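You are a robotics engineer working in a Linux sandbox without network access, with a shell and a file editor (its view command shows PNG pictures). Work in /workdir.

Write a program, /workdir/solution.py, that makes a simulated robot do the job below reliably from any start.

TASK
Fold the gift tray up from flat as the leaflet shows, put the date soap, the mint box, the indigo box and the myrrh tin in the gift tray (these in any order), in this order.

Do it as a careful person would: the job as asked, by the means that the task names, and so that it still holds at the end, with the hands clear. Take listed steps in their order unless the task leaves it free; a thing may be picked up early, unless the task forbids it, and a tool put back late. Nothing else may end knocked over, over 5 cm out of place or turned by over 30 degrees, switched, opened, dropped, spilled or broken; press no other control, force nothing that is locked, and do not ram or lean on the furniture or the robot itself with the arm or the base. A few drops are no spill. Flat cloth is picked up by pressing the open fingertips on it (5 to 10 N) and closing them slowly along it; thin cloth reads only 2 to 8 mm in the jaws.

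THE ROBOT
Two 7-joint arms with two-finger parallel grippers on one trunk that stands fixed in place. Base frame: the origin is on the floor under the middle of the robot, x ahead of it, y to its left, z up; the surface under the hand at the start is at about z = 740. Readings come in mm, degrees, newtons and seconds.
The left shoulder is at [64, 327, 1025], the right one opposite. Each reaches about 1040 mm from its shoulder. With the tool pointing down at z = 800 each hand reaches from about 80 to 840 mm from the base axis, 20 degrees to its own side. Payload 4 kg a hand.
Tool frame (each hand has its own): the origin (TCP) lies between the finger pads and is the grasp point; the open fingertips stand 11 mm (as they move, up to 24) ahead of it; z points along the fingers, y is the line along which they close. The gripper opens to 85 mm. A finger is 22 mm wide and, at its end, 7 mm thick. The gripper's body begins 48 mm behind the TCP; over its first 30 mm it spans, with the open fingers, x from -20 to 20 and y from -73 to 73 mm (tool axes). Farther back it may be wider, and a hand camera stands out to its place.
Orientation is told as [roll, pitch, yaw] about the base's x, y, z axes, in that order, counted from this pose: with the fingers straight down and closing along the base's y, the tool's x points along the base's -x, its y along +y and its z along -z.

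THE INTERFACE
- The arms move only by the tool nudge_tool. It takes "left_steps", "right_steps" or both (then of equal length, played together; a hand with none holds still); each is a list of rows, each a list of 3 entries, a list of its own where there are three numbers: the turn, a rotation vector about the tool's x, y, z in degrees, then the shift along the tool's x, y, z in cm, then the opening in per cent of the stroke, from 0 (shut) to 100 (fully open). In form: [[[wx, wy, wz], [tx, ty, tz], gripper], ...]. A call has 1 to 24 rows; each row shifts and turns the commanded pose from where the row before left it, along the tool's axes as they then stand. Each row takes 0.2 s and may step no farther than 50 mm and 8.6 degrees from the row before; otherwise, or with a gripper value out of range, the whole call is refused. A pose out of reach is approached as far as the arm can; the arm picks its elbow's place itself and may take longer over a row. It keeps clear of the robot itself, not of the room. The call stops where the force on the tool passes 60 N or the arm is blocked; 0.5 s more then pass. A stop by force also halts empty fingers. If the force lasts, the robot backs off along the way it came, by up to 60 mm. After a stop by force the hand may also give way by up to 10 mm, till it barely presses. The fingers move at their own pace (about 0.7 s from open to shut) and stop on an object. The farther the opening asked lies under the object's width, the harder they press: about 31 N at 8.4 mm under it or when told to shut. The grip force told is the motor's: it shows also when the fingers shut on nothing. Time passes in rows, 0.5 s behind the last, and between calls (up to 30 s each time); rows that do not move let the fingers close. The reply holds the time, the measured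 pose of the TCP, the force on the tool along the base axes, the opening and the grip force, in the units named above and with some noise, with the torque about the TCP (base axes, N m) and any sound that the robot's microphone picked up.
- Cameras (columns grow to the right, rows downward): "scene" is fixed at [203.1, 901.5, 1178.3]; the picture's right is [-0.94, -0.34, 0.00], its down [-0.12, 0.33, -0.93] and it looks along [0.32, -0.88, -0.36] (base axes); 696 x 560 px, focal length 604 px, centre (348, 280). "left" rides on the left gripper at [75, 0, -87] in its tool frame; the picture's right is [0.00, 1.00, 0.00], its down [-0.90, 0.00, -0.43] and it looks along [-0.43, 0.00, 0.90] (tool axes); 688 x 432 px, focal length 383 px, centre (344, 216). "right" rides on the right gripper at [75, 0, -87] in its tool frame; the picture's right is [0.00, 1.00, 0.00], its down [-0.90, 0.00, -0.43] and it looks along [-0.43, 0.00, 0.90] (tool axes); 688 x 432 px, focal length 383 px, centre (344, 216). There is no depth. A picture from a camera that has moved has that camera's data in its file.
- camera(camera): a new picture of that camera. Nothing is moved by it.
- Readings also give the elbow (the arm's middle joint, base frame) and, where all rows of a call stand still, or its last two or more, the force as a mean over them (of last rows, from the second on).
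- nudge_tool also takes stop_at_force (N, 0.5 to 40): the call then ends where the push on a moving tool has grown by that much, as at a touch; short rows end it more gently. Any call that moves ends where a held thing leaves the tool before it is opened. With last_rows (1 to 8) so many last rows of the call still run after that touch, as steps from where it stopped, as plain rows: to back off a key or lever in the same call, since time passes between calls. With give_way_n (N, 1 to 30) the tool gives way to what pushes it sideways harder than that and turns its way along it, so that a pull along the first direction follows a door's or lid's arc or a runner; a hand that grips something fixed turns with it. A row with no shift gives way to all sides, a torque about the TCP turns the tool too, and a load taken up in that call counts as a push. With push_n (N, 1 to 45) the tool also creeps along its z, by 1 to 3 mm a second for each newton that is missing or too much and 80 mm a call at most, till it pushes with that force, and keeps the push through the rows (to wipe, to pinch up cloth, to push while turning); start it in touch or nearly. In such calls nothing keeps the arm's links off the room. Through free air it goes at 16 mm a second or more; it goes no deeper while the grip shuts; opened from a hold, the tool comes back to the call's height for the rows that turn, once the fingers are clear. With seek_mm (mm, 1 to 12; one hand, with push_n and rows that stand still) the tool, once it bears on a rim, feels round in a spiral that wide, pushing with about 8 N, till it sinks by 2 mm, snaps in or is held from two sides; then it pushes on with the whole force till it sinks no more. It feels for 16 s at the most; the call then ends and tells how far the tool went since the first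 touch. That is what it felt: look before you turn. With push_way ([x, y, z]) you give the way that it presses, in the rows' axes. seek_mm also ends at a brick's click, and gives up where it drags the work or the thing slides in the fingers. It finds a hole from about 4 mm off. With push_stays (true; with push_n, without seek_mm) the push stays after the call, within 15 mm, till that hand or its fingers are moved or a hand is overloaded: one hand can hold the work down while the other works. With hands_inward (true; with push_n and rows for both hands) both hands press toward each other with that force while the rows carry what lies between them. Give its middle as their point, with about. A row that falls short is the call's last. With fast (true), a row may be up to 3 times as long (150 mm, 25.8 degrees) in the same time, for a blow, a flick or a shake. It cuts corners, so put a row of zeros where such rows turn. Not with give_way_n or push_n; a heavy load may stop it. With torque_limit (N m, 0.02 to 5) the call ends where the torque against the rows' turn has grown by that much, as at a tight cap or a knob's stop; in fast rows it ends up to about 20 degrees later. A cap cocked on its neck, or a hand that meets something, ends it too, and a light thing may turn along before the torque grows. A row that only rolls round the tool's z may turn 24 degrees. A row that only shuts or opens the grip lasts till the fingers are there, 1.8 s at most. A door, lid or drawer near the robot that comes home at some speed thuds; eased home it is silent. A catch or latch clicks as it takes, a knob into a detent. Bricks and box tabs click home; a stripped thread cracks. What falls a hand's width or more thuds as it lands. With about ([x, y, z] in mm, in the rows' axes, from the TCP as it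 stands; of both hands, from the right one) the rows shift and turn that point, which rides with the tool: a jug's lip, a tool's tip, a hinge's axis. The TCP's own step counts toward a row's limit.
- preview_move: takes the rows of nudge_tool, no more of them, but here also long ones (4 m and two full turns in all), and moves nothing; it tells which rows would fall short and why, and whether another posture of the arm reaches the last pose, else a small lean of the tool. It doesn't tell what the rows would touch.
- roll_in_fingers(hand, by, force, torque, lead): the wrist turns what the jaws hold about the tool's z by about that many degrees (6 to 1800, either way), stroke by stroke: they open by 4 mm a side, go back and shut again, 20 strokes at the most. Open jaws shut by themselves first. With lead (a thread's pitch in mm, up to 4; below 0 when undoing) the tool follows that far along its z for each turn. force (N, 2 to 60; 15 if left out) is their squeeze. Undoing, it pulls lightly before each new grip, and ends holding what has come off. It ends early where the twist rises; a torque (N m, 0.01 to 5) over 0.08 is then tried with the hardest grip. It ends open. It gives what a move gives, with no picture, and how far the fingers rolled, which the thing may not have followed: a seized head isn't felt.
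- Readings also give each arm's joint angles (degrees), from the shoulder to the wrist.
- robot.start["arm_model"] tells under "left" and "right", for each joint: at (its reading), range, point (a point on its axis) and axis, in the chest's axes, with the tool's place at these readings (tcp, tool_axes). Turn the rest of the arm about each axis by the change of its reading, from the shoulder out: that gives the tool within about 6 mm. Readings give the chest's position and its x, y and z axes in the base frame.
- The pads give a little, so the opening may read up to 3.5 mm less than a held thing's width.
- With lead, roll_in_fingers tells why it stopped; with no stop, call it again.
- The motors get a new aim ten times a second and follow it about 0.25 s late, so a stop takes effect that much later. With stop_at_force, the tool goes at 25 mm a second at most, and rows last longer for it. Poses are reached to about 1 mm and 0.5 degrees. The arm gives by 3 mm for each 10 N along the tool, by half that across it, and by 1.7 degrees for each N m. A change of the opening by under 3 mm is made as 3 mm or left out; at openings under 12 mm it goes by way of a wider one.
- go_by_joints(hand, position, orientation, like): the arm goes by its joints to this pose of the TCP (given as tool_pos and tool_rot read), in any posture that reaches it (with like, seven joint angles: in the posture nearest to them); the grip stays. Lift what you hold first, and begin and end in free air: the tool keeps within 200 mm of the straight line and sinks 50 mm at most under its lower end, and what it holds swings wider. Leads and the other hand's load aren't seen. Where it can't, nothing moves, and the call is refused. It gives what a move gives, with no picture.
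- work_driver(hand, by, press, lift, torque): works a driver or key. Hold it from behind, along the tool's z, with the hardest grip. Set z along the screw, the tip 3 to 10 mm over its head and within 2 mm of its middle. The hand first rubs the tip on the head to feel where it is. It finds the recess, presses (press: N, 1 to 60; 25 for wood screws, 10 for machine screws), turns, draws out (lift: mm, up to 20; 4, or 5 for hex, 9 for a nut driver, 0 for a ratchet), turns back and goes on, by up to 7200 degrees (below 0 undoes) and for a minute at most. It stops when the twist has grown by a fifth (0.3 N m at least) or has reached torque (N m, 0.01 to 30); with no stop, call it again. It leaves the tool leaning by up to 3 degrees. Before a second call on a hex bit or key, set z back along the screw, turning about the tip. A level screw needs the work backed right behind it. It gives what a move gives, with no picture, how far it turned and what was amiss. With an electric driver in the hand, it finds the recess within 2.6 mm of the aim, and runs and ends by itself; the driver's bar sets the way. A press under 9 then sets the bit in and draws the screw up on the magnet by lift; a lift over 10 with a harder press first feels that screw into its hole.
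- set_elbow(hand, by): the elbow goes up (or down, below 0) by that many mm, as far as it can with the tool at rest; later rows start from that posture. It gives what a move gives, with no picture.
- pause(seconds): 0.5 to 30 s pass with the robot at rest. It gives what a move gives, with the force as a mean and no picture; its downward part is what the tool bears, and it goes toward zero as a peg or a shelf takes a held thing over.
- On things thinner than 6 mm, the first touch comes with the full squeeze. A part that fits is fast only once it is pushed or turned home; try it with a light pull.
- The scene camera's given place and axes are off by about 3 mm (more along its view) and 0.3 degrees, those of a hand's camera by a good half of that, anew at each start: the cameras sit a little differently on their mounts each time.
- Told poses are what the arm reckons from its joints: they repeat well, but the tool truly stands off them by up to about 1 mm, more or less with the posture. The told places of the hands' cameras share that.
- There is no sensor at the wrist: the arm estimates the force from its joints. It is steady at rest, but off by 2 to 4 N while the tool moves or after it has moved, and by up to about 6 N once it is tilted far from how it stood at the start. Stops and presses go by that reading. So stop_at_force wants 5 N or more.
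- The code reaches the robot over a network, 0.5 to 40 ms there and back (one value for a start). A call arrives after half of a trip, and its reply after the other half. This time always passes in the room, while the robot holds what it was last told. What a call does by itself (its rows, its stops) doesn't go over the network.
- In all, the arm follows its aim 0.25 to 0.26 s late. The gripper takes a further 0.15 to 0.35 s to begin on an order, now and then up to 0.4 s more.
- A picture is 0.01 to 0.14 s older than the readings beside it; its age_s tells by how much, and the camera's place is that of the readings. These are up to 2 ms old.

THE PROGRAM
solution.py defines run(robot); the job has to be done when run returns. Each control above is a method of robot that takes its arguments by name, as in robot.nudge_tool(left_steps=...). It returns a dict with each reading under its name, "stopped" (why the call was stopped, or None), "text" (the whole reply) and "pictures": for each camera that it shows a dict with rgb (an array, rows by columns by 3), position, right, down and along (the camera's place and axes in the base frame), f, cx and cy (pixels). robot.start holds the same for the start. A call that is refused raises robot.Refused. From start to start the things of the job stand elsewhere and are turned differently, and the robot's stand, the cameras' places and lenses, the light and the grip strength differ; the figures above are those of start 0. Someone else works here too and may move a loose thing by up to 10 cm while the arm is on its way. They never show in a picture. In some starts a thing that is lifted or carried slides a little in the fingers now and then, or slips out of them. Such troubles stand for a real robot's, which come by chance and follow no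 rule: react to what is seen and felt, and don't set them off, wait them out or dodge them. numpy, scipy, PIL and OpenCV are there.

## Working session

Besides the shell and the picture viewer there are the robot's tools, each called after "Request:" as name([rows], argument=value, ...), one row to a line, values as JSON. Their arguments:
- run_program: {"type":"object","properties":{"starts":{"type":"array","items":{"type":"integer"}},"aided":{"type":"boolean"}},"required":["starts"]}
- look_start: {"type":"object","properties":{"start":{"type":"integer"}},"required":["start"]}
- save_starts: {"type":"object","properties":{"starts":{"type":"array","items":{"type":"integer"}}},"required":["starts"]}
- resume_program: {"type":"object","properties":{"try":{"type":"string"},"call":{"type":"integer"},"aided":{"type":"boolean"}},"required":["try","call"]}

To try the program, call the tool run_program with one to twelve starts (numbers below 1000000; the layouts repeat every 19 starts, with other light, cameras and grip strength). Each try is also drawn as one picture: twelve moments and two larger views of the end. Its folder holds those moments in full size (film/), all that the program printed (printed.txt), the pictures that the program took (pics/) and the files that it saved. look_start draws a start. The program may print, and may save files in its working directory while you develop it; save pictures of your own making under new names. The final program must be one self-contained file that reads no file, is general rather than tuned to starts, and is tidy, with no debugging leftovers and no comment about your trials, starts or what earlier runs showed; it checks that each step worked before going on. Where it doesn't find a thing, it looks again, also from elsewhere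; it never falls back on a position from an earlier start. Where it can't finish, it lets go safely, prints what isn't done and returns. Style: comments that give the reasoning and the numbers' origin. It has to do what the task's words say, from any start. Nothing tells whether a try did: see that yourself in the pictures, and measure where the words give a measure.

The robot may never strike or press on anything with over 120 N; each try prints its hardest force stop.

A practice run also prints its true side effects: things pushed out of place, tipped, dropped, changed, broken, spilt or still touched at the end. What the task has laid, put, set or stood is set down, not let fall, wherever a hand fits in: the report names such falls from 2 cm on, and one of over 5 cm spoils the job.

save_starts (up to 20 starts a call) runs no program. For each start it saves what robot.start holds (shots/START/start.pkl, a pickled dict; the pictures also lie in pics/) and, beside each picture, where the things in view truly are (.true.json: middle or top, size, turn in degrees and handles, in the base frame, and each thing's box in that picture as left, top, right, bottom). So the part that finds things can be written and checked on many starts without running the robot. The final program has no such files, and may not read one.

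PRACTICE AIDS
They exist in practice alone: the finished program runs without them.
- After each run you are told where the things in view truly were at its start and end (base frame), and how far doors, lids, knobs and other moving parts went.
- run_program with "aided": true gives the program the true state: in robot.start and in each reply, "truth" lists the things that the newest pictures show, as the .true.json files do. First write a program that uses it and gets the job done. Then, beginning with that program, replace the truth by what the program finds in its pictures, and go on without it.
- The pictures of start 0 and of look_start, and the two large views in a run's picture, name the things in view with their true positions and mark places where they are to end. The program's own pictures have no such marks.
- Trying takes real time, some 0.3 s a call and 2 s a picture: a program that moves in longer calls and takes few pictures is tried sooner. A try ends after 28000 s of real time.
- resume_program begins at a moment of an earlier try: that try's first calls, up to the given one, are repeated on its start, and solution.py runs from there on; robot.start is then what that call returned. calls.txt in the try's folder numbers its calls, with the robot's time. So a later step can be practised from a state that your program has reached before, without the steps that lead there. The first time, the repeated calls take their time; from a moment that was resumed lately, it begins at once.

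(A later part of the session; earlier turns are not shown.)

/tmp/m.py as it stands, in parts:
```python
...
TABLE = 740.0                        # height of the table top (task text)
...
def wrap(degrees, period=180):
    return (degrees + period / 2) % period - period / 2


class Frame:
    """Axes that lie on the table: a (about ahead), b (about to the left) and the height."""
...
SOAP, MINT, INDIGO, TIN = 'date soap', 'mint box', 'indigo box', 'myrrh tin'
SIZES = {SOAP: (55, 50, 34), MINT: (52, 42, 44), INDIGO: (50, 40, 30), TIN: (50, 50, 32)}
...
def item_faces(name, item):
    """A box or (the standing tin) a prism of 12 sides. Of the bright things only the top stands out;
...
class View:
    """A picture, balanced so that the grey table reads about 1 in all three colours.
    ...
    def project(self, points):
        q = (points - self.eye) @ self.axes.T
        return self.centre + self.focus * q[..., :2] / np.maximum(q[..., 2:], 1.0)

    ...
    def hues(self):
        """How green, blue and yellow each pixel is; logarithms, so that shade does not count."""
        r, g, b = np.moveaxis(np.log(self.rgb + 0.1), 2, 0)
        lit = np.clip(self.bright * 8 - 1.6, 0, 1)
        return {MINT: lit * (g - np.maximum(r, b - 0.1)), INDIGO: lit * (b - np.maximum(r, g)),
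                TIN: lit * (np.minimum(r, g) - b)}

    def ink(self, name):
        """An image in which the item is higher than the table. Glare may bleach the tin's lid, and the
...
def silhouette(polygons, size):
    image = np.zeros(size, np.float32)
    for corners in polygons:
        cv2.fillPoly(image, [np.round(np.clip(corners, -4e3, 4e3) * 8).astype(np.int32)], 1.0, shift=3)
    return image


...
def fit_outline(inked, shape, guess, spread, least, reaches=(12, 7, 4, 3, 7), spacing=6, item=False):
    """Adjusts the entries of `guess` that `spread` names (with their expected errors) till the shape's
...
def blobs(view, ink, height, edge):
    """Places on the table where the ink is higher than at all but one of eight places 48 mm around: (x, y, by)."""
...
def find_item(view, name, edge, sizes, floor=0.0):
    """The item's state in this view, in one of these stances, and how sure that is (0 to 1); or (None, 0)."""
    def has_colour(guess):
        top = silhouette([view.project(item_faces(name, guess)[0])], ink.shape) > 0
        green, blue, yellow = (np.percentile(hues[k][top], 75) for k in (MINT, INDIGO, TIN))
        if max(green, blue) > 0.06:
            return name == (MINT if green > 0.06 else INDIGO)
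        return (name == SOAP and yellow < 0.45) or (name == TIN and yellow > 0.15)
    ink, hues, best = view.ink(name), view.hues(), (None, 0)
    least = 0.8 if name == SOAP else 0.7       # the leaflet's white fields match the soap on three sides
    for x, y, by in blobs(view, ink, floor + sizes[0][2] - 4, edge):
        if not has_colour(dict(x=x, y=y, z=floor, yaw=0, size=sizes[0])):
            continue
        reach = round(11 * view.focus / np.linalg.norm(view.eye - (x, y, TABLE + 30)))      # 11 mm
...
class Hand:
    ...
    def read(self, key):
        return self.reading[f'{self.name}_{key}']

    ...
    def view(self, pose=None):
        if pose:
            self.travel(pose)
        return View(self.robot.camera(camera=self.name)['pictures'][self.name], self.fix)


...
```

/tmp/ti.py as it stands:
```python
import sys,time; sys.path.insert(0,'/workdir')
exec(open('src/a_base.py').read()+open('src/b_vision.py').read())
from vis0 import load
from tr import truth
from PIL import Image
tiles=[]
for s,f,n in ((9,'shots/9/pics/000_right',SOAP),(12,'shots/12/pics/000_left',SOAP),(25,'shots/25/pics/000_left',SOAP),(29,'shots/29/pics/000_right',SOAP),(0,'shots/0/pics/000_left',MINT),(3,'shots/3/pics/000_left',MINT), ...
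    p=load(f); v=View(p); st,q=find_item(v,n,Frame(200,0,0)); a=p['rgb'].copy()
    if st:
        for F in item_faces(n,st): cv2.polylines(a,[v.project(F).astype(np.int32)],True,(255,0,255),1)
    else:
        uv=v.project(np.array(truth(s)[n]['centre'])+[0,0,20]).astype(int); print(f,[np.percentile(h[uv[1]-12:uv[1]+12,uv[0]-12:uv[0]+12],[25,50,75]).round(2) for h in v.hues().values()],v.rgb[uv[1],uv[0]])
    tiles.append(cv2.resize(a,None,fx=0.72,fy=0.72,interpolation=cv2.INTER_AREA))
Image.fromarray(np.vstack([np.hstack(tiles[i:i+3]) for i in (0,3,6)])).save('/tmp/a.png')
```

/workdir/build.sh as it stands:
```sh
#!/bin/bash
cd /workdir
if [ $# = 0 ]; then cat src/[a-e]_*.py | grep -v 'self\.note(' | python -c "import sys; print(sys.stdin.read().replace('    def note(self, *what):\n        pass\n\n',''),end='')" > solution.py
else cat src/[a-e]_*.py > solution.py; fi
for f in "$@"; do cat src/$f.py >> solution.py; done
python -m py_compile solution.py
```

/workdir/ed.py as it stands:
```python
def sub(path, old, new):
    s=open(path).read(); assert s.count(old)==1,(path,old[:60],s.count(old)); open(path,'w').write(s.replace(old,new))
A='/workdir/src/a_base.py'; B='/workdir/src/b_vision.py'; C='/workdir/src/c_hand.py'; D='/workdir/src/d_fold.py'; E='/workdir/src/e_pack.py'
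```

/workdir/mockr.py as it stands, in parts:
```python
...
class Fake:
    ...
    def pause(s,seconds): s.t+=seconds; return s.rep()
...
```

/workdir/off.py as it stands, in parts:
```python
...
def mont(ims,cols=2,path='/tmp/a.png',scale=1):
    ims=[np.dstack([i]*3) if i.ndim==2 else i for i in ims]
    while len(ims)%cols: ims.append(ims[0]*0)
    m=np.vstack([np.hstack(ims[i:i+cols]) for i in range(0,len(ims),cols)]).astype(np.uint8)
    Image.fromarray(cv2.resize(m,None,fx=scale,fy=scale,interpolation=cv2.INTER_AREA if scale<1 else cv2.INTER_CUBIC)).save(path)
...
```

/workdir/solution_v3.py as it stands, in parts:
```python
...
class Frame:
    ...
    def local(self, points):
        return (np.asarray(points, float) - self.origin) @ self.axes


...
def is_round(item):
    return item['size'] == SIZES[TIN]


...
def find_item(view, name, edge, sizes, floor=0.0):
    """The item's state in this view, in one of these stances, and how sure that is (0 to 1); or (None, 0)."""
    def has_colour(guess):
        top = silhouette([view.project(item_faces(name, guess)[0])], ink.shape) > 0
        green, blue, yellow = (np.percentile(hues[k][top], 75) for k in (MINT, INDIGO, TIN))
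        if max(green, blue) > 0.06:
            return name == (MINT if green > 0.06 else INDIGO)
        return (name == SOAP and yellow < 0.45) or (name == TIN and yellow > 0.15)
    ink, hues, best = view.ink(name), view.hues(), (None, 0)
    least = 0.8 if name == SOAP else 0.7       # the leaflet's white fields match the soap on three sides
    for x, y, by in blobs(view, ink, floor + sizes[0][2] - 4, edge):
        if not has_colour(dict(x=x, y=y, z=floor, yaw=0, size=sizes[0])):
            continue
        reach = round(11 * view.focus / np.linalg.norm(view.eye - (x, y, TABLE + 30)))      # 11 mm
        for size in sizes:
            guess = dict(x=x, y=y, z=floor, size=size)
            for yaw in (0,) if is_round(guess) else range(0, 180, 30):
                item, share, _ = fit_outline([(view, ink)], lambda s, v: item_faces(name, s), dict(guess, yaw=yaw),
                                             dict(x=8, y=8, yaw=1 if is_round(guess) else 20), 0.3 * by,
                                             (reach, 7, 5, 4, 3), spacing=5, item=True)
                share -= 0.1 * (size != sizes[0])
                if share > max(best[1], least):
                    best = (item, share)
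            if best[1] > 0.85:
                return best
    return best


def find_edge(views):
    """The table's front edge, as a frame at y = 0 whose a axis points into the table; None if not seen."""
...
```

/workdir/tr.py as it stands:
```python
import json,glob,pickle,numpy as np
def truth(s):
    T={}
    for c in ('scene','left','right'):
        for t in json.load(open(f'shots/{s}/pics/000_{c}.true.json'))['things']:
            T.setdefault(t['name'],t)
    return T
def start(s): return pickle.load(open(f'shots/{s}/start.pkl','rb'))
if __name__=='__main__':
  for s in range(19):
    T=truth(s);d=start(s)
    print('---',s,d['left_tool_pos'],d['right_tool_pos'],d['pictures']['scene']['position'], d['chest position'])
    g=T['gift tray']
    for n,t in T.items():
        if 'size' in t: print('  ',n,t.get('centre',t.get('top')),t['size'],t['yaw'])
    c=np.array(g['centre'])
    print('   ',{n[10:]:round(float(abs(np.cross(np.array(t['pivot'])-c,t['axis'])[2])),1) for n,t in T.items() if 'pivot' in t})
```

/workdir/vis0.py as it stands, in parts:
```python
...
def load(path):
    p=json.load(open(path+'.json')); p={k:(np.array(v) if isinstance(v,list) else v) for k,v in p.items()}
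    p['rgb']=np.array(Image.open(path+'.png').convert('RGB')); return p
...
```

```bash
cd /workdir && cat > /tmp/t1.py <<'EOF'
exec(open('/workdir/off.py').read())
def pic(f):
    d=json.load(open(f[:-3]+'json')); d['rgb']=np.array(Image.open(f).convert('RGB')); return d
def files(r): return sorted((f for f in glob.glob(f'/workdir/runs/{r}/pics/*.png') if '/000_' not in f),key=lambda f:int(f.split('/')[-1].split('_')[0]))
if __name__=='__main__':
    fs=files('058_start109'); edge=Frame(190,0,-2); ims=[]
    for f in fs[-6:]:
        p=pic(f); v=View(p); print(f[-14:],[np.round(b,2) for b in blobs(v,v.ink(TIN),30,edge)][:6])
        for sz in ([SIZES[TIN]],):
            it,q=find_item(v,TIN,edge,sz,floor=2); print('   ',it,q)
    for f in fs[-3:]:
        p=pic(f); v=View(p); ims+= [p['rgb'],np.clip((v.ink(TIN)+0.7)*150,0,255)]
    mont(ims,2)
    fs=files('058_start97'); edge=Frame(190,0,-2)
    for f in fs[:26]:
        v=View(pic(f)); it,q=find_item(v,TIN,edge,[SIZES[TIN]]); print(f[-14:],v.eye,it and (round(it['x']),round(it['y'])),round(q,2))
EOF
python /tmp/t1.py
```

```text
s/607_left.png [array([426.4,  23.9,   1. ]), array([372. , -60.1,   0.8]), array([364.7,  25.8,   0.5]), array([431.4, -63. ,   0.3]), array([523. ,  88.2,   0.1]), array([ 516.5, -161.1,    0.1])]
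    None 0
s/610_left.png [array([367.2, -62.6,   0.9]), array([425.6,  20.6,   0.7]), array([420. , -64.8,   0.4]), array([367.9,  21.2,   0.3]), array([303. , 571.8,   0.3]), array([619.7, -91.4,   0.2])]
    {'x': np.float64(363.7425180936151), 'y': np.float64(-60.30933120101099), 'z': 2, 'size': (50, 50, 32), 'yaw': np.float64(0.0020413822050271116)} 1.0
/611_right.png [array([366.9, -57.6,   0.7]), array([425.7,  24.8,   0.7]), array([420. , -57.3,   0.4]), array([ 587.9, -197.5,    0.4]), array([368.9,  36. ,   0.3]), array([ 642. , -383.4,    0.2])]
    {'x': np.float64(363.3732561535647), 'y': np.float64(-58.151287382670205), 'z': 2, 'size': (50, 50, 32), 'yaw': np.float64(0.0021276963339257834)} 1.0
s/613_left.png [array([427. ,  23.5,   1. ]), array([370.2, -60. ,   0.8]), array([364.9,  25.8,   0.5]), array([431.6, -62.9,   0.3]), array([519.7,  86.3,   0.2]), array([ 516.3, -166. ,    0.1])]
    None 0
/617_right.png [array([421.8,  29.4,   0.8]), array([370.3, -58.2,   0.8]), array([364.5,  29.2,   0.4]), array([430.9, -55.3,   0.2]), array([ 498.4, -211.7,    0.1]), array([515.5,  26.1,   0.1])]
    None 0
s/621_left.png [array([426.6,  22.5,   0.9]), array([369.3, -62.1,   0.9]), array([363.8,  22.9,   0.5]), array([431.4, -61.7,   0.3]), array([497.1, -86.1,   0.1]), array([533.8, 162.8,   0.1])]
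    {'x': np.float64(363.792287795351), 'y': np.float64(-59.78966211607729), 'z': 2, 'size': (50, 50, 32), 'yaw': np.float64(-0.004949626350577983)} 1.0
s/006_left.png [ 332.5  300.8 1260.1] None 0
/007_right.png [ 329.4 -299.5 1259.8] (364, -322) 1.0
s/009_left.png [ 451.8  279.2 1260.8] None 0
/014_right.png [ 451.5 -278.1 1260.8] None 0
s/019_left.png [368.3 276.8 983.8] None 0
s/034_left.png [ 332.6  300.6 1260.2] None 0
/035_right.png [ 329.7 -299.7 1260.3] (364, -322) 1.0
/038_right.png [ 289.1 -321.6  977.4] (365, -322) 1.0
s/052_left.png [ 332.7  300.7 1260.1] None 0
/053_right.png [ 329.8 -300.2 1260. ] None 0
s/056_left.png [ 452.2  280.2 1260.5] None 0
/060_right.png [ 450.1 -278.1 1260.8] None 0
s/065_left.png [ 382.4  459.  1221.6] None 0
/070_right.png [ 379.7 -459.4 1220.3] (348, -363) 1.0
/085_right.png [ 323.5 -152.2 1000.4] None 0
s/100_left.png [338.  147.5 999.4] None 0
s/105_left.png [342.8 143.9 999.2] None 0
s/107_left.png [ 367.7   -4.6 1001.3] None 0
s/110_left.png [409.4 -21.5 999.8] None 0
/115_right.png [ 324.9 -153.7  999.8] None 0
/117_right.png [ 366.    -5.8 1000.2] None 0
/120_right.png [ 410.1    5.8 1000.9] None 0
s/124_left.png [ 332.4  300.  1259.7] None 0
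/125_right.png [ 329.8 -299.7 1260. ] None 0
s/127_left.png [ 452.6  280.7 1261.3] None 0
/131_right.png [ 450.  -278.2 1260.4] None 0
```

View /tmp/a.png

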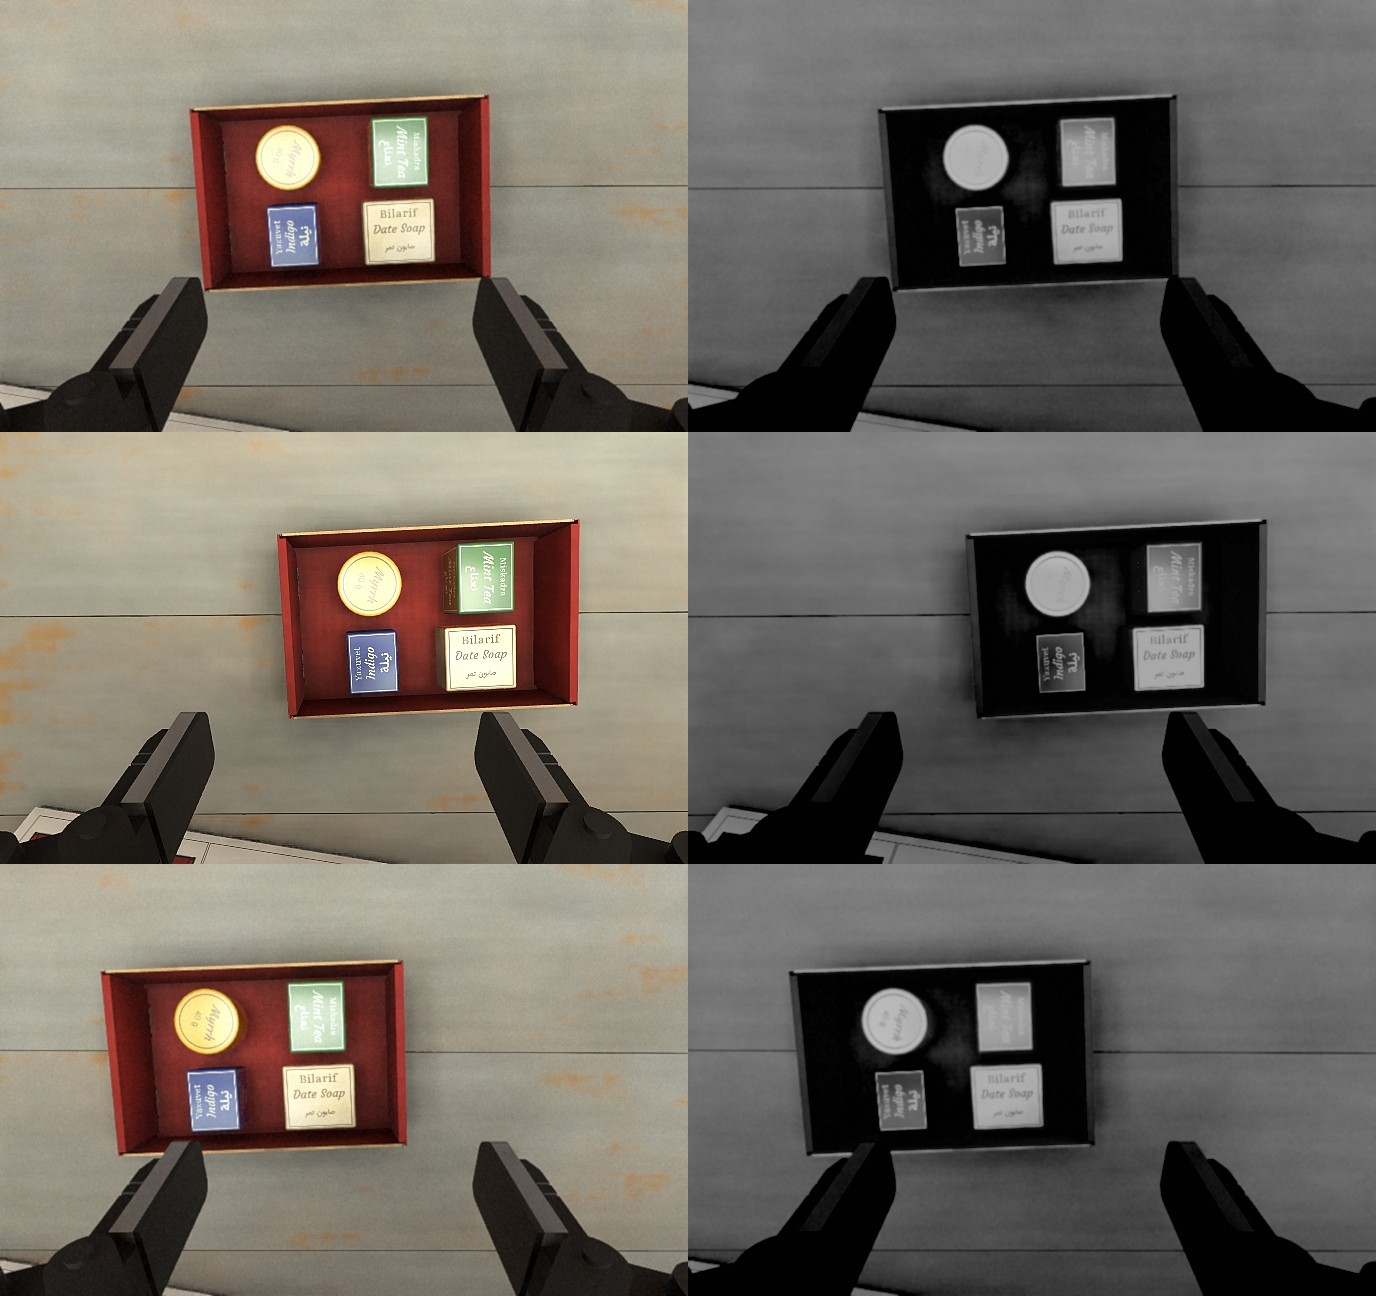

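```bash
cd /workdir && cat > /tmp/t2.py <<'EOF'
__name__='x'; exec(open('/tmp/t1.py').read())
fs=files('058_start97'); edge=Frame(190,0,-2); ims=[]
for f in fs:
    n=int(f.split('/')[-1].split('_')[0])
    if n not in (7,14,53,60,70,125,131): continue
    p=pic(f); v=View(p); c=np.array([364,-322,772.]) if n<40 else np.array([348,-363,772.])
    u,w=v.project(c).round().astype(int); ims.append(cv2.resize(np.pad(p['rgb'],((50,50),(50,50),(0,0)))[w:w+100,u:u+100],(200,200),interpolation=cv2.INTER_CUBIC))
    bs=[b for b in blobs(v,v.ink(TIN),28,edge) if np.hypot(b[0]-c[0],b[1]-c[1])<30]
    for x,y,by in bs:
        top=silhouette([v.project(item_faces(TIN,dict(x=x,y=y,z=0,yaw=0,size=SIZES[TIN]))[0])],v.red.shape)>0
        print(n,round(x),round(y),round(by,2),{k[:3]:np.round(np.percentile(h[top],[50,75,90,95]),2).tolist() for k,h in v.hues().items()})
    if not bs: print(n,'no blob')
mont(ims,7)
EOF
python /tmp/t2.py; ls shots | wc -l; ls *.py
```

```text
7 367 -323 0.44 {'min': [-0.06, -0.04, -0.01, -0.0], 'ind': [-0.41, -0.31, -0.21, -0.15], 'myr': [0.35, 0.46, 0.53, 0.57]}
39
ed.py
exp.py
exp_full.py
lib0.py
lib1.py
lib2.py
mkstate.py
mock.py
mockr.py
mont.py
off.py
reg.py
replay.py
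sheet.py
solution.py
solution_v1.py
solution_v2.py
solution_v3.py
ti.py
tr.py
tv2.py
vis0.pyTraceback (most recent call last):
  File "/tmp/t2.py", line 7, in <module>
    u,w=v.project(c).round().astype(int); ims.append(cv2.resize(np.pad(p['rgb'],((50,50),(50,50),(0,0)))[w:w+100,u:u+100],(200,200),interpolation=cv2.INTER_CUBIC))
                                                     ~~~~~~~~~~^^^^^^^^^^^^^^^^^^^^^^^^^^^^^^^^^^^^^^^^^^^^^^^^^^^^^^^^^^^^^^^^^^^^^^^^^^^^^^^^^^^^^^^^^^^^^^^^^^^
cv2.error: OpenCV(4.12.0) /io/opencv/modules/imgproc/src/resize.cpp:4208: error: (-215:Assertion failed) !ssize.empty() in function 'resize'
```

View /tmp/a.png

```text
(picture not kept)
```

```bash
cd /workdir && sed -i 's/(7,14,53,60,70,125,131)/(7,38,53,70,125)/; s/mont(ims,7)/mont(ims,5)/' /tmp/t2.py && python /tmp/t2.py && cat ti.py
```

```text
7 367 -323 0.44 {'min': [-0.06, -0.04, -0.01, -0.0], 'ind': [-0.41, -0.31, -0.21, -0.15], 'myr': [0.35, 0.46, 0.53, 0.57]}
38 367 -323 0.27 {'min': [-0.13, -0.11, -0.1, -0.1], 'ind': [-0.51, -0.44, -0.37, -0.32], 'myr': [0.39, 0.47, 0.58, 0.63]}
53 349 -364 0.4 {'min': [0.01, 0.01, 0.02, 0.02], 'ind': [-0.09, -0.05, -0.02, -0.02], 'myr': [0.08, 0.14, 0.22, 0.27]}
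70 347 -363 0.32 {'min': [0.0, 0.0, 0.02, 0.02], 'ind': [-0.23, -0.04, 0.0, 0.0], 'myr': [0.21, 0.35, 0.42, 0.45]}
125 349 -364 0.41 {'min': [0.01, 0.03, 0.04, 0.04], 'ind': [-0.11, -0.06, -0.05, -0.04], 'myr': [0.08, 0.15, 0.22, 0.27]}
# item detector over all pictures of runs: misses in close looks, and false finds anywhere
from off import *
for name in sys.argv[1:]:
    R=Run(name); L=open(R.dir+'/log.txt').read(); close={(int(m[1]),m[2]) for m in re.finditer(r'\[(\d+) \d+s\] close look (\w+ \w+)',L)}
    for n in sorted(set(R.files)&set(R.truth)):
        v=R.view(n); e=Frame(*R.state(n)['edge']); T=R.truth[n]
        for it in SIZES:
            t=T.get(it); fl=2 if t and t['centre'][2]>741+SIZES[it][2]/2 else 0
            st,q=find_item(v,it,e,stances(it),fl)
            if st:
                d=np.array([st['x']-t['centre'][0],st['y']-t['centre'][1],0 if it==TIN else wrap(st['yaw']-t['yaw'])]) if t else np.array([99])
                if abs(d).max()>7 or st['size']!=SIZES[it]: print(name,n,'BAD',it,d,round(q,2),round(st['x']),round(st['y']))
                elif (n,it) in close and q<0.9: print(name,n,'weak',it,round(q,2))
            elif t:
                uv=v.project(np.array(t['centre']))
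                if 45<uv[0]<643 and 40<uv[1]<240 and t['centre'][2]<770: print(name,n,'MISS',it,'close' if (n,it) in close else '',fl,uv)
```

```bash
cd /workdir && nproc && ls -d runs/04[5-9]* runs/05* | wc -l && cat > /tmp/t3.py <<'EOF'
import os; os.environ['OMP_NUM_THREADS']='1'; os.environ['OPENBLAS_NUM_THREADS']='1'
__name__='x'; exec(open('/tmp/t1.py').read()); cv2.setNumThreads(1)
# every blob of every ink with its colours and its fit, without the colour test
def cands(view,name,edge,floor):
    ink,hues=view.ink(name),view.hues(); size=SIZES[name]; out=[]
    for x,y,by in blobs(view,ink,floor+size[2]-4,edge):
        g=dict(x=x,y=y,z=floor,size=size)
        top=silhouette([view.project(item_faces(name,dict(g,yaw=0))[0])],ink.shape)>0
        if not top.any(): continue
        col=np.array([np.percentile(hues[k][top],[75,92]) for k in (MINT,INDIGO,TIN)])
        if name in (SOAP,TIN) and col[:2,0].max()>0.15: continue
        reach=round(11*view.focus/np.linalg.norm(view.eye-(x,y,TABLE+30))); best=(None,-1)
        for yaw in (0,) if name==TIN else range(0,180,30):
            it,q,_=fit_outline([(view,ink)],lambda s,v:item_faces(name,s),dict(g,yaw=yaw),dict(x=8,y=8,yaw=1 if name==TIN else 20),0.3*by,(reach,7,5,4,3),spacing=5,item=True)
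            if q>best[1]: best=(it,q)
            if q>0.85 or q<0.25: break
        if best[1]>0.5: out.append((best[0]['x'],best[0]['y'],best[1],by,col))
    return out
for r in sys.argv[1:]:
    res=[]; edge=Frame(175,0,0); k=0
    for f in files(r):
        d=json.load(open(f[:-3]+'json')); h=d['position'][2]-TABLE
        kind='far' if h>400 else 'top' if h>310 else 'near' if h>200 and abs(h-260)>5 else None
        if not kind: continue
        v=View(pic(f))
        res.append((f,kind,{n:cands(v,n,edge,2 if kind=='top' else 0) for n in SIZES}))
    pickle.dump(res,open(f'/tmp/cand_{r}.pkl','wb'))
EOF
time (ls -d runs/04[5-9]* runs/05* | xargs -n1 basename | timeout 570 xargs -P $(nproc) -n1 python /tmp/t3.py); ls /tmp/cand_* | wc -l
```

```text
2
72
60
real	9m30.008s
user	18m7.374s
sys	0m26.535s
```

```bash
cd /workdir && time (for r in $(ls -d runs/04[5-9]* runs/05* | xargs -n1 basename); do [ -f /tmp/cand_$r.pkl ] || echo $r; done | timeout 570 xargs -P 2 -n1 python /tmp/t3.py); cat > /tmp/t4.py <<'EOF'
import pickle,glob,numpy as np
np.set_printoptions(suppress=True,precision=2,linewidth=200)
SOAP, MINT, INDIGO, TIN = 'date soap', 'mint box', 'indigo box', 'myrrh tin'
def old(name,col):
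    g,b,y=col[:,0]
    if max(g,b)>0.06: return name==(MINT if g>0.06 else INDIGO)
    return (name==SOAP and y<0.45) or (name==TIN and y>0.15)
rows=[]
for p in sorted(glob.glob('/tmp/cand_*.pkl')):
    res=pickle.load(open(p,'rb'))
    sure={n:[(i,c[0],c[1]) for i,(f,k,C) in enumerate(res) for c in C[n] if c[2]>0.93 and old(n,c[4])] for n in (SOAP,MINT,INDIGO,TIN)}
    for i,(f,k,C) in enumerate(res):
        for n in C:
            for c in C[n]:
                near=[(abs(j-i),m) for m in sure for j,x,y in sure[m] if np.hypot(x-c[0],y-c[1])<14]
                rows.append((n,min(near)[1] if near else 'other',k,f,c))
pickle.dump(rows,open('/tmp/rows.pkl','wb'))
for n in (SOAP,MINT,INDIGO,TIN):
    for lab in (SOAP,MINT,INDIGO,TIN,'other'):
        R=[r for r in rows if r[0]==n and r[1]==lab]
        if not R: continue
        q=np.array([r[4][2] for r in R]); col=np.array([r[4][4] for r in R]); ok=np.array([old(n,r[4][4]) for r in R])
        print(f'{n:10s} on {lab:10s} n={len(R):5d} q pct(1,50,99,100)',np.percentile(q,[1,50,99,100]),f'q>.85:{(q>.85).sum()} of these colour ok:{(ok&(q>.85)).sum()}; q>.7 & ok: {(ok&(q>.7)).sum()}')
        if lab==n:
            for j,h in enumerate('gby'): print('      ',h,'p75',np.percentile(col[q>.85,j,0],[0,1,50,99,100]),'p92',np.percentile(col[q>.85,j,1],[0,1,50,99,100]))
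EOF
python /tmp/t4.py
```

```text
date soap  on date soap  n= 2510 q pct(1,50,99,100) [0.53 1.   1.   1.  ] q>.85:2226 of these colour ok:2226; q>.7 & ok: 2365
       g p75 [-0.79 -0.07 -0.01  0.04  0.06] p92 [-0.77 -0.05  0.    0.05  0.12]
       b p75 [-0.8  -0.2  -0.06  0.02  0.04] p92 [-0.77 -0.17 -0.03  0.04  0.06]
       y p75 [-0.04 -0.01  0.08  0.16  0.17] p92 [-0.    0.03  0.12  0.2   0.25]
date soap  on mint box   n=  230 q pct(1,50,99,100) [0.52 0.65 0.68 0.69] q>.85:0 of these colour ok:0; q>.7 & ok: 0
date soap  on indigo box n=    1 q pct(1,50,99,100) [1. 1. 1. 1.] q>.85:1 of these colour ok:0; q>.7 & ok: 0
date soap  on myrrh tin  n=  488 q pct(1,50,99,100) [0.51 0.55 0.8  0.88] q>.85:2 of these colour ok:2; q>.7 & ok: 24
date soap  on other      n= 2974 q pct(1,50,99,100) [0.51 0.57 0.81 0.9 ] q>.85:8 of these colour ok:8; q>.7 & ok: 224
mint box   on date soap  n=    6 q pct(1,50,99,100) [0.61 0.73 0.86 0.86] q>.85:1 of these colour ok:0; q>.7 & ok: 0
mint box   on mint box   n= 2325 q pct(1,50,99,100) [0.54 1.   1.   1.  ] q>.85:1578 of these colour ok:1578; q>.7 & ok: 1690
       g p75 [0.07 0.08 0.21 0.47 0.54] p92 [0.09 0.12 0.29 0.52 0.55]
       b p75 [-0.23 -0.21 -0.07  0.01  0.05] p92 [-0.17 -0.16 -0.03  0.03  0.06]
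       y p75 [-0.11 -0.1  -0.04  0.01  0.04] p92 [-0.05 -0.04  0.02  0.16  0.19]
mint box   on myrrh tin  n=    2 q pct(1,50,99,100) [0.61 0.62 0.64 0.64] q>.85:0 of these colour ok:0; q>.7 & ok: 0
mint box   on other      n=   25 q pct(1,50,99,100) [0.53 0.66 0.92 0.93] q>.85:3 of these colour ok:3; q>.7 & ok: 6
indigo box on date soap  n=    2 q pct(1,50,99,100) [0.91 0.94 0.96 0.96] q>.85:2 of these colour ok:0; q>.7 & ok: 0
indigo box on mint box   n=    4 q pct(1,50,99,100) [0.54 0.55 0.57 0.57] q>.85:0 of these colour ok:0; q>.7 & ok: 0
indigo box on indigo box n= 2150 q pct(1,50,99,100) [0.56 1.   1.   1.  ] q>.85:1556 of these colour ok:1556; q>.7 & ok: 1814
       g p75 [-0.25 -0.23 -0.13 -0.03  0.03] p92 [-0.16 -0.11 -0.02  0.03  0.06]
       b p75 [0.08 0.29 0.41 0.69 0.77] p92 [0.08 0.34 0.48 0.79 0.81]
       y p75 [-0.42 -0.4  -0.28 -0.13 -0.03] p92 [-0.31 -0.26 -0.09  0.04  0.06]
indigo box on other      n= 1225 q pct(1,50,99,100) [0.52 0.73 0.84 0.89] q>.85:3 of these colour ok:3; q>.7 & ok: 756
myrrh tin  on date soap  n=  555 q pct(1,50,99,100) [0.54 0.54 0.75 0.83] q>.85:0 of these colour ok:0; q>.7 & ok: 11
myrrh tin  on mint box   n=  149 q pct(1,50,99,100) [0.54 0.62 0.67 0.67] q>.85:0 of these colour ok:0; q>.7 & ok: 0
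myrrh tin  on myrrh tin  n= 1998 q pct(1,50,99,100) [0.54 1.   1.   1.  ] q>.85:1910 of these colour ok:1842; q>.7 & ok: 1850
       g p75 [-0.79 -0.23 -0.11  0.03  0.07] p92 [-0.77 -0.21 -0.08  0.04  0.07]
       b p75 [-1.97 -1.35 -0.56  0.    0.04] p92 [-1.05 -0.94 -0.37  0.    0.05]
       y p75 [0.01 0.08 0.56 1.94 2.37] p92 [0.01 0.22 0.65 2.08 2.54]
myrrh tin  on other      n= 1713 q pct(1,50,99,100) [0.54 0.58 0.79 0.88] q>.85:1 of these colour ok:1; q>.7 & ok: 38
real	2m25.402s
user	4m20.749s
sys	0m5.081s
```

```bash
cd /workdir && cat > /tmp/t5.py <<'EOF'
__name__='x'; exec(open('/tmp/t1.py').read())
rows=pickle.load(open('/tmp/rows.pkl','rb'))
def old(name,col):
    g,b,y=col[:,0]
    if max(g,b)>0.06: return name==(MINT if g>0.06 else INDIGO)
    return (name==SOAP and y<0.45) or (name==TIN and y>0.15)
def crop(r):
    p=pic(r[3]); v=View(p); c=r[4]; u,w=v.project(np.array([c[0],c[1],772.])).round().astype(int); s=int(70*383/np.linalg.norm(v.eye-(c[0],c[1],772)))
    im=cv2.resize(np.pad(p['rgb'],((s,s),(s,s),(0,0)))[w:w+2*s,u:u+2*s],(120,120),interpolation=cv2.INTER_CUBIC)
    cv2.putText(im,f"{r[3].split('/')[3][9:]} {r[2]} {c[2]:.2f}",(2,11),0,0.38,(0,255,255),1); cv2.putText(im,f"{c[0]:.0f} {c[1]:.0f} y{c[4][2,1]:.2f}",(2,116),0,0.38,(0,255,255),1); return im
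def pick(R,n=11):
    seen=set(); out=[]
    for r in R:
        k=r[3].split('/')[3]
        if k not in seen: seen.add(k); out.append(crop(r))
        if len(out)==n: break
    return out+[np.zeros((120,120,3))]*(n-len(out))
if sys.argv[1:]==['go']:
    ims=[]
    for n in SIZES: ims+=pick(sorted((r for r in rows if r[0]==n and r[1]!=n and old(n,r[4][4])),key=lambda r:-r[4][2]))
    ims+=pick(sorted((r for r in rows if r[0]==TIN==r[1] and r[4][2]>.85),key=lambda r:r[4][4][2,1]))
    ims+=pick(sorted((r for r in rows if r[0]==MINT==r[1] and r[4][2]>.85),key=lambda r:r[4][4][0,0]))
    mont(ims,11)
EOF
python /tmp/t5.py go
```

```text
(no output)
```

View /tmp/a.png

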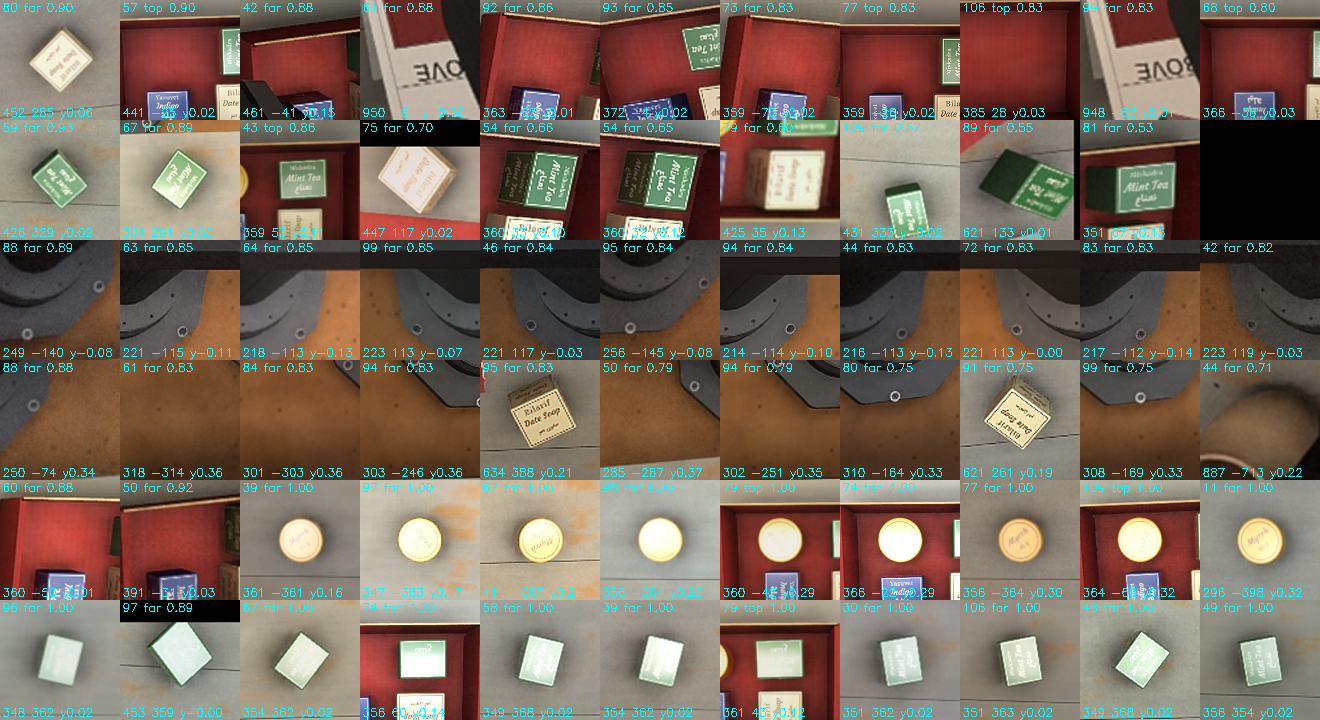

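```bash
cd /workdir && cat > /tmp/t6.py <<'EOF'
__name__='x'; exec(open('/tmp/t1.py').read())
for r,name,e in (('058_start97',MINT,200),('058_start95',TIN,340),('058_start106',SOAP,195),('058_start109',SOAP,195),('058_start94',SOAP,370)):
    last=None; print(r,name)
    for f in files(r):
        d=json.load(open(f[:-3]+'json')); h=d['position'][2]-TABLE
        if not (h>310 or h>200 and abs(h-260)>5): continue
        it,q=find_item(View(pic(f)),name,Frame(e,0,0),[SIZES[name]])
        if it and q>0.85:
            now=np.array([it['x'],it['y'],it['yaw']])
            if last is None or np.hypot(*(now-last)[:2])>7 or abs(wrap(now[2]-last[2]))>8 or h<300: print('  ',f.split('/')[-1],round(h),now,round(q,2))
            last=now
EOF
python /tmp/t6.py
```

```text
058_start97 mint box
   006_left.png 520 [423.5 326.1  42.1] 1.0
   019_left.png 244 [422.6 327.5  42.4] 1.0
   034_left.png 520 [445.3 358.4  41.2] 1.0
   056_left.png 520 [454.4 358.2 131.2] 0.94
   065_left.png 482 [445.  358.2  42.7] 1.0
   127_left.png 521 [453.2 358.7 131.2] 0.89
   136_left.png 480 [445.5 357.9  42.5] 1.0
   182_left.png 521 [453.8 358.9 131.3] 0.94
   191_left.png 480 [445.  358.   42.6] 1.0
   255_left.png 521 [453.6 358.5 131.3] 0.94
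   264_left.png 479 [444.5 357.7  42.8] 1.0
   308_left.png 520 [454.8 357.6 131. ] 0.94
   317_left.png 480 [445.  357.8  42.7] 1.0
   366_left.png 521 [454.3 358.4 128.1] 0.94
   374_left.png 481 [445.  358.   42.8] 1.0
   413_left.png 520 [454.3 359.7 131. ] 0.94
   421_left.png 481 [445.3 357.3  42.8] 1.0
   494_left.png 520 [454.3 359.4 131.2] 0.94
   502_left.png 481 [445.3 357.7  42.4] 1.0
   574_left.png 520 [453.1 359.  131.1] 0.94
   582_left.png 480 [445.2 357.8  42.7] 1.0
   616_left.png 521 [453.8 358.4 131.4] 0.94
   624_left.png 480 [445.1 357.8  42.7] 1.0
   637_left.png 245 [445.  360.2  41.6] 1.0
   646_left.png 520 [431.3 421.4  44. ] 1.0
   670_left.png 244 [430.6 423.6  43.9] 1.0
   684_left.png 329 [367.   37.5  -3.7] 1.0
058_start95 myrrh tin
   007_right.png 520 [ 518.8 -278.9   -0. ] 1.0
   020_right.png 237 [ 518.5 -278.7    0. ] 1.0
   039_right.png 237 [ 518.8 -279.4   -0. ] 1.0
   054_right.png 521 [ 473.5 -332.8   -0. ] 1.0
   509_right.png 238 [ 473.3 -333.2    0. ] 1.0
   525_left.png 329 [428.3 -38.3  -0. ] 1.0
058_start106 date soap
   006_left.png 519 [484.6 186.9  23.9] 1.0
   020_left.png 240 [485.5 187.1  23.9] 1.0
   034_left.png 520 [515.3 258.4  23.2] 1.0
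   456_left.png 240 [516.5 259.6  23.1] 1.0
   468_left.png 520 [530.3 334.7  30.2] 1.0
   476_left.png 240 [531.6 336.2  30.5] 1.0
   495_left.png 241 [532.9 336.8  32.4] 1.0
   511_left.png 330 [420.1  32.7  -1.4] 1.0
058_start109 date soap
   007_left.png 520 [394.  195.3 118.1] 1.0
   021_left.png 241 [393.5 196.5 118.4] 1.0
   035_left.png 519 [525.9 241.1 117.5] 1.0
   424_left.png 242 [525.  243.1 117.9] 1.0
   438_left.png 520 [460.5 176.9 110.8] 1.0
   446_left.png 240 [460.4 178.  110.8] 1.0
   458_left.png 520 [444.8 150.9 107.1] 1.0
   467_left.png 241 [444.4 151.8 107.2] 1.0
   480_left.png 329 [427.2  21.6  88.7] 1.0
058_start94 date soap
   006_left.png 520 [442.1 107.6 137.6] 1.0
   020_left.png 241 [441.6 108.5 137.7] 1.0
   035_left.png 520 [434.1 356.4 -40.3] 1.0
   236_left.png 519 [434.5 356.3 -32.7] 1.0
   474_left.png 241 [434.3 358.7 138.5] 1.0
   488_left.png 330 [511.2  42.6  91. ] 1.0
```

```bash
cd /workdir && sed -n 15,26p runs/058_start95/calls.txt; cat > solution.py <<'EOF'
def run(robot):
    print({k:robot.start[k] for k in ('right_opening','right_grip_force','right_tool_pos','stopped','time_s')})
    for _ in range(2):
        r=robot.pause(seconds=0.5); print({k:r[k] for k in ('right_opening','right_grip_force')})
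EOF
```

```text
15 30.6 s preview_move
16 32.7 s nudge_tool
17 32.7 s camera
18 34.2 s nudge_tool
19 36.9 s nudge_tool
20 38.7 s nudge_tool
21 38.7 s preview_move
22 39.4 s nudge_tool
23 40.9 s nudge_tool
24 42.4 s nudge_tool
25 43.5 s nudge_tool
26 45.4 s nudge_tool
```

```bash
cd /workdir && sed -n 27,62p runs/058_start95/calls.txt | tr '\n' '|'
```

```text
27 48.5 s nudge_tool|28 50.0 s go_by_joints|29 50.0 s camera|30 50.0 s camera|31 50.5 s preview_move|32 52.5 s nudge_tool|33 52.5 s camera|34 53.6 s nudge_tool|35 56.4 s nudge_tool|36 57.7 s nudge_tool|37 59.0 s nudge_tool|38 60.0 s pause|39 61.0 s pause|40 64.3 s nudge_tool|41 65.0 s nudge_tool|42 67.2 s nudge_tool|43 68.0 s go_by_joints|44 68.0 s camera|45 68.0 s camera|46 68.5 s preview_move|47 71.2 s nudge_tool|48 75.5 s nudge_tool|49 77.0 s nudge_tool|50 78.3 s nudge_tool|51 82.0 s nudge_tool|52 83.1 s nudge_tool|53 83.8 s nudge_tool|54 86.7 s nudge_tool|55 86.7 s camera|56 88.8 s nudge_tool|57 89.6 s go_by_joints|58 91.6 s nudge_tool|59 91.6 s camera|60 94.2 s nudge_tool|61 94.2 s camera|62 96.9 s nudge_tool|
```

```bash
cd /workdir && cp solution_v3.py solution.py && cat > /tmp/t7.py <<'EOF'
import sys; sys.argv=['x']; exec(open('/tmp/t5.py').read())
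def new(name,col):
    g,b,y=col[0,0],col[1,0],col[2,1]
    if max(g,b)>0.06: return name==(MINT if g>0.06 else INDIGO)
    return g>-0.35 and ((name==SOAP and y<0.4) or (name==TIN and y>0.12))
edges={}
def edge(f):
    r=f.split('/')[3]
    if r not in edges: edges[r]=find_edge([View(pic(x)) for x in files(r)[:2]]) or Frame(175,0,0)
    return edges[r]
rows=[r for r in rows if edge(r[3]).local((r[4][0],r[4][1],0))[0]>0]
ims=[]
for n in SIZES:
    for nm,rule,least in (('old',old,0.8 if n==SOAP else 0.7),('new',new,0.8 if n in(SOAP,TIN) else 0.7)):
        A=[r for r in rows if r[0]==n and rule(n,r[4][4]) and r[4][2]>least]
        print(n,nm,'true',sum(r[1]==n for r in A),'of',sum(r[0]==r[1]==n and r[4][2]>0.85 for r in rows),'false',{l:sum(r[1]==l for r in A) for l in [*SIZES,'other'] if l!=n})
    ims+=pick(sorted((r for r in A if r[1]!=n),key=lambda r:-r[4][2]))
g=np.array([r[4][4][0,0] for r in rows if r[0] in (SOAP,TIN) and r[4][2]>0.75]); print(np.histogram(g,np.arange(-1,0.11,0.1)))
mont(ims,11)
EOF
python /tmp/t7.py
```

```text
date soap old true 2287 of 2226 false {'mint box': 0, 'indigo box': 0, 'myrrh tin': 5, 'other': 31}
date soap new true 2285 of 2226 false {'mint box': 0, 'indigo box': 0, 'myrrh tin': 0, 'other': 26}
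mint box old true 1690 of 1578 false {'date soap': 0, 'indigo box': 0, 'myrrh tin': 0, 'other': 6}
mint box new true 1690 of 1578 false {'date soap': 0, 'indigo box': 0, 'myrrh tin': 0, 'other': 6}
indigo box old true 1814 of 1556 false {'date soap': 0, 'mint box': 0, 'myrrh tin': 0, 'other': 2}
indigo box new true 1814 of 1556 false {'date soap': 0, 'mint box': 0, 'myrrh tin': 0, 'other': 2}
myrrh tin old true 1850 of 1910 false {'date soap': 11, 'mint box': 0, 'indigo box': 0, 'other': 2}
myrrh tin new true 1908 of 1910 false {'date soap': 2, 'mint box': 0, 'indigo box': 0, 'other': 0}
(array([   0,    4,   27,    0,    0,    0,    0,  294,  818, 1975, 1232]), array([-1. , -0.9, -0.8, -0.7, -0.6, -0.5, -0.4, -0.3, -0.2, -0.1, -0. ,  0.1]))
```

View /tmp/a.png

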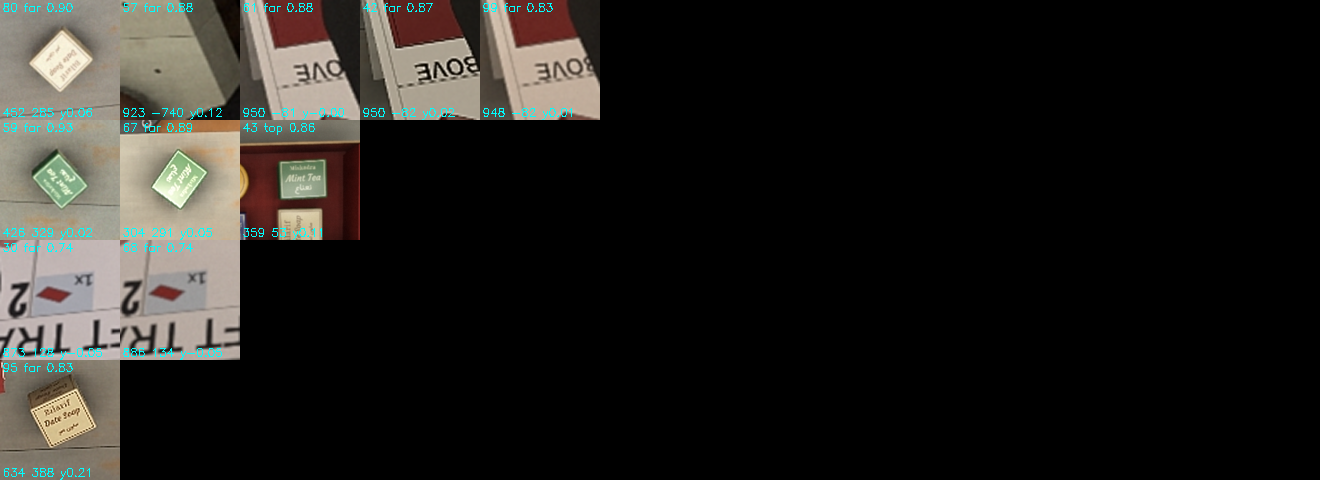

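```bash
cd /workdir && python - <<'EOF'
from ed import *
sub(B,'''    def has_colour(guess):
        top = silhouette([view.project(item_faces(name, guess)[0])], ink.shape) > 0
        green, blue, yellow = (np.percentile(hues[k][top], 75) for k in (MINT, INDIGO, TIN))
        if max(green, blue) > 0.06:
            return name == (MINT if green > 0.06 else INDIGO)
        return (name == SOAP and yellow < 0.45) or (name == TIN and yellow > 0.15)
    ink, hues, best = view.ink(name), view.hues(), (None, 0)
    least = 0.8 if name == SOAP else 0.7       # the leaflet's white fields match the soap on three sides
''','''    def has_colour(guess):
        """Under glare only the tin's rim stays yellow, a tenth of its lid. The red card's green is about -0.8."""
        top = silhouette([view.project(item_faces(name, guess)[0])], ink.shape) > 0
        green, blue, yellow = (np.percentile(hues[k][top], p) for k, p in ((MINT, 75), (INDIGO, 75), (TIN, 92)))
        if max(green, blue) > 0.06:
            return name == (MINT if green > 0.06 else INDIGO)
        return green > -0.5 and ((name == SOAP and yellow < 0.4) or (name == TIN and yellow > 0.12))
    ink, hues, best = view.ink(name), view.hues(), (None, 0)
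    # The two bright things match each other, and the leaflet's white fields, on up to three quarters of the outline.
    least = 0.8 if name in (SOAP, TIN) else 0.7
''')
EOF
python mock.py | grep -v '{}' | tail; ./build.sh && awk 'length>120' solution.py; cp solution.py solution_v4.py; python /tmp/t1.py | grep -v array | grep -v "left.*None" | cut -c1-110; grep -n "tin on its side\|upset" src/*.py
```

```text
    {'x': np.float64(363.70460422909366), 'y': np.float64(-60.003731779913714), 'z': 2, 'size': (50, 50, 32), 
    {'x': np.float64(363.7425180936151), 'y': np.float64(-60.30933120101099), 'z': 2, 'size': (50, 50, 32), 'y
    {'x': np.float64(363.3732561535647), 'y': np.float64(-58.151287382670205), 'z': 2, 'size': (50, 50, 32), '
    {'x': np.float64(364.163403339381), 'y': np.float64(-60.17869315643318), 'z': 2, 'size': (50, 50, 32), 'ya
    {'x': np.float64(363.110353821757), 'y': np.float64(-57.71195013837977), 'z': 2, 'size': (50, 50, 32), 'ya
    {'x': np.float64(363.792287795351), 'y': np.float64(-59.78966211607729), 'z': 2, 'size': (50, 50, 32), 'ya
/007_right.png [ 329.4 -299.5 1259.8] (364, -322) 1.0
/014_right.png [ 451.5 -278.1 1260.8] None 0
/035_right.png [ 329.7 -299.7 1260.3] (364, -322) 1.0
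/038_right.png [ 289.1 -321.6  977.4] (365, -322) 1.0
/053_right.png [ 329.8 -300.2 1260. ] (347, -362) 1.0
/060_right.png [ 450.1 -278.1 1260.8] None 0
/070_right.png [ 379.7 -459.4 1220.3] (348, -363) 1.0
/085_right.png [ 323.5 -152.2 1000.4] None 0
/115_right.png [ 324.9 -153.7  999.8] None 0
/117_right.png [ 366.    -5.8 1000.2] None 0
/120_right.png [ 410.1    5.8 1000.9] None 0
/125_right.png [ 329.8 -299.7 1260. ] (347, -362) 1.0
/131_right.png [ 450.  -278.2 1260.4] None 0
src/b_vision.py:74:    a tin on its side is widest at half its height."""
src/d_fold.py:78:        self.upset = set()         # the items that had a mishap, and may no longer stand upright
src/d_fold.py:135:        return stances(name) if name in self.upset else [SIZES[name]]
src/e_pack.py:77:            self.upset.add(name)
```

```bash
cd /workdir && python - <<'EOF'
import pickle,numpy as np
rows=pickle.load(open('/tmp/rows.pkl','rb'))
for k in ('far','top','near'):
    q=np.array([r[4][2] for r in rows if r[0]=='myrrh tin' and r[1]=='date soap' and r[2]==k and r[4][4][2,1]>0.12]+[0]); print(k,len(q),q.max(),(q>0.7).sum())
EOF
```

```text
far 277 0.8333333333333334 21
top 5 0.5416666666666666 0
near 22 0.7083333333333334 1
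```

```bash
cd /workdir && python - <<'EOF'
from ed import *
sub(B,'''    # The two bright things match each other, and the leaflet's white fields, on up to three quarters of the outline.
    least = 0.8 if name in (SOAP, TIN) else 0.7
''','')
sub(B,'''            guess = dict(x=x, y=y, z=floor, size=size)
''','''            guess = dict(x=x, y=y, z=floor, size=size)
            # The soap, the tin's lid and the leaflet's white fields match on up to three quarters of their outlines.
            least = 0.8 if name == SOAP or is_round(guess) else 0.7
''')
EOF
python mock.py | grep -v '{}' | tail; ./build.sh && awk 'length>120' solution.py; cp solution.py solution_v4.py; rm -rf src_bak7; cp -r src src_bak7; diff solution_v3.py solution.py
```

```text
335a336
>         """Under glare only the tin's rim stays yellow, a tenth of its lid. The red card's green is about -0.8."""
337c338
<         green, blue, yellow = (np.percentile(hues[k][top], 75) for k in (MINT, INDIGO, TIN))
---
>         green, blue, yellow = (np.percentile(hues[k][top], p) for k, p in ((MINT, 75), (INDIGO, 75), (TIN, 92)))
340c341
<         return (name == SOAP and yellow < 0.45) or (name == TIN and yellow > 0.15)
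---
>         return green > -0.5 and ((name == SOAP and yellow < 0.4) or (name == TIN and yellow > 0.12))
342d342
<     least = 0.8 if name == SOAP else 0.7       # the leaflet's white fields match the soap on three sides
348a349,350
>             # The soap, the tin's lid and the leaflet's white fields match on up to three quarters of their outlines.
>             least = 0.8 if name == SOAP or is_round(guess) else 0.7
```

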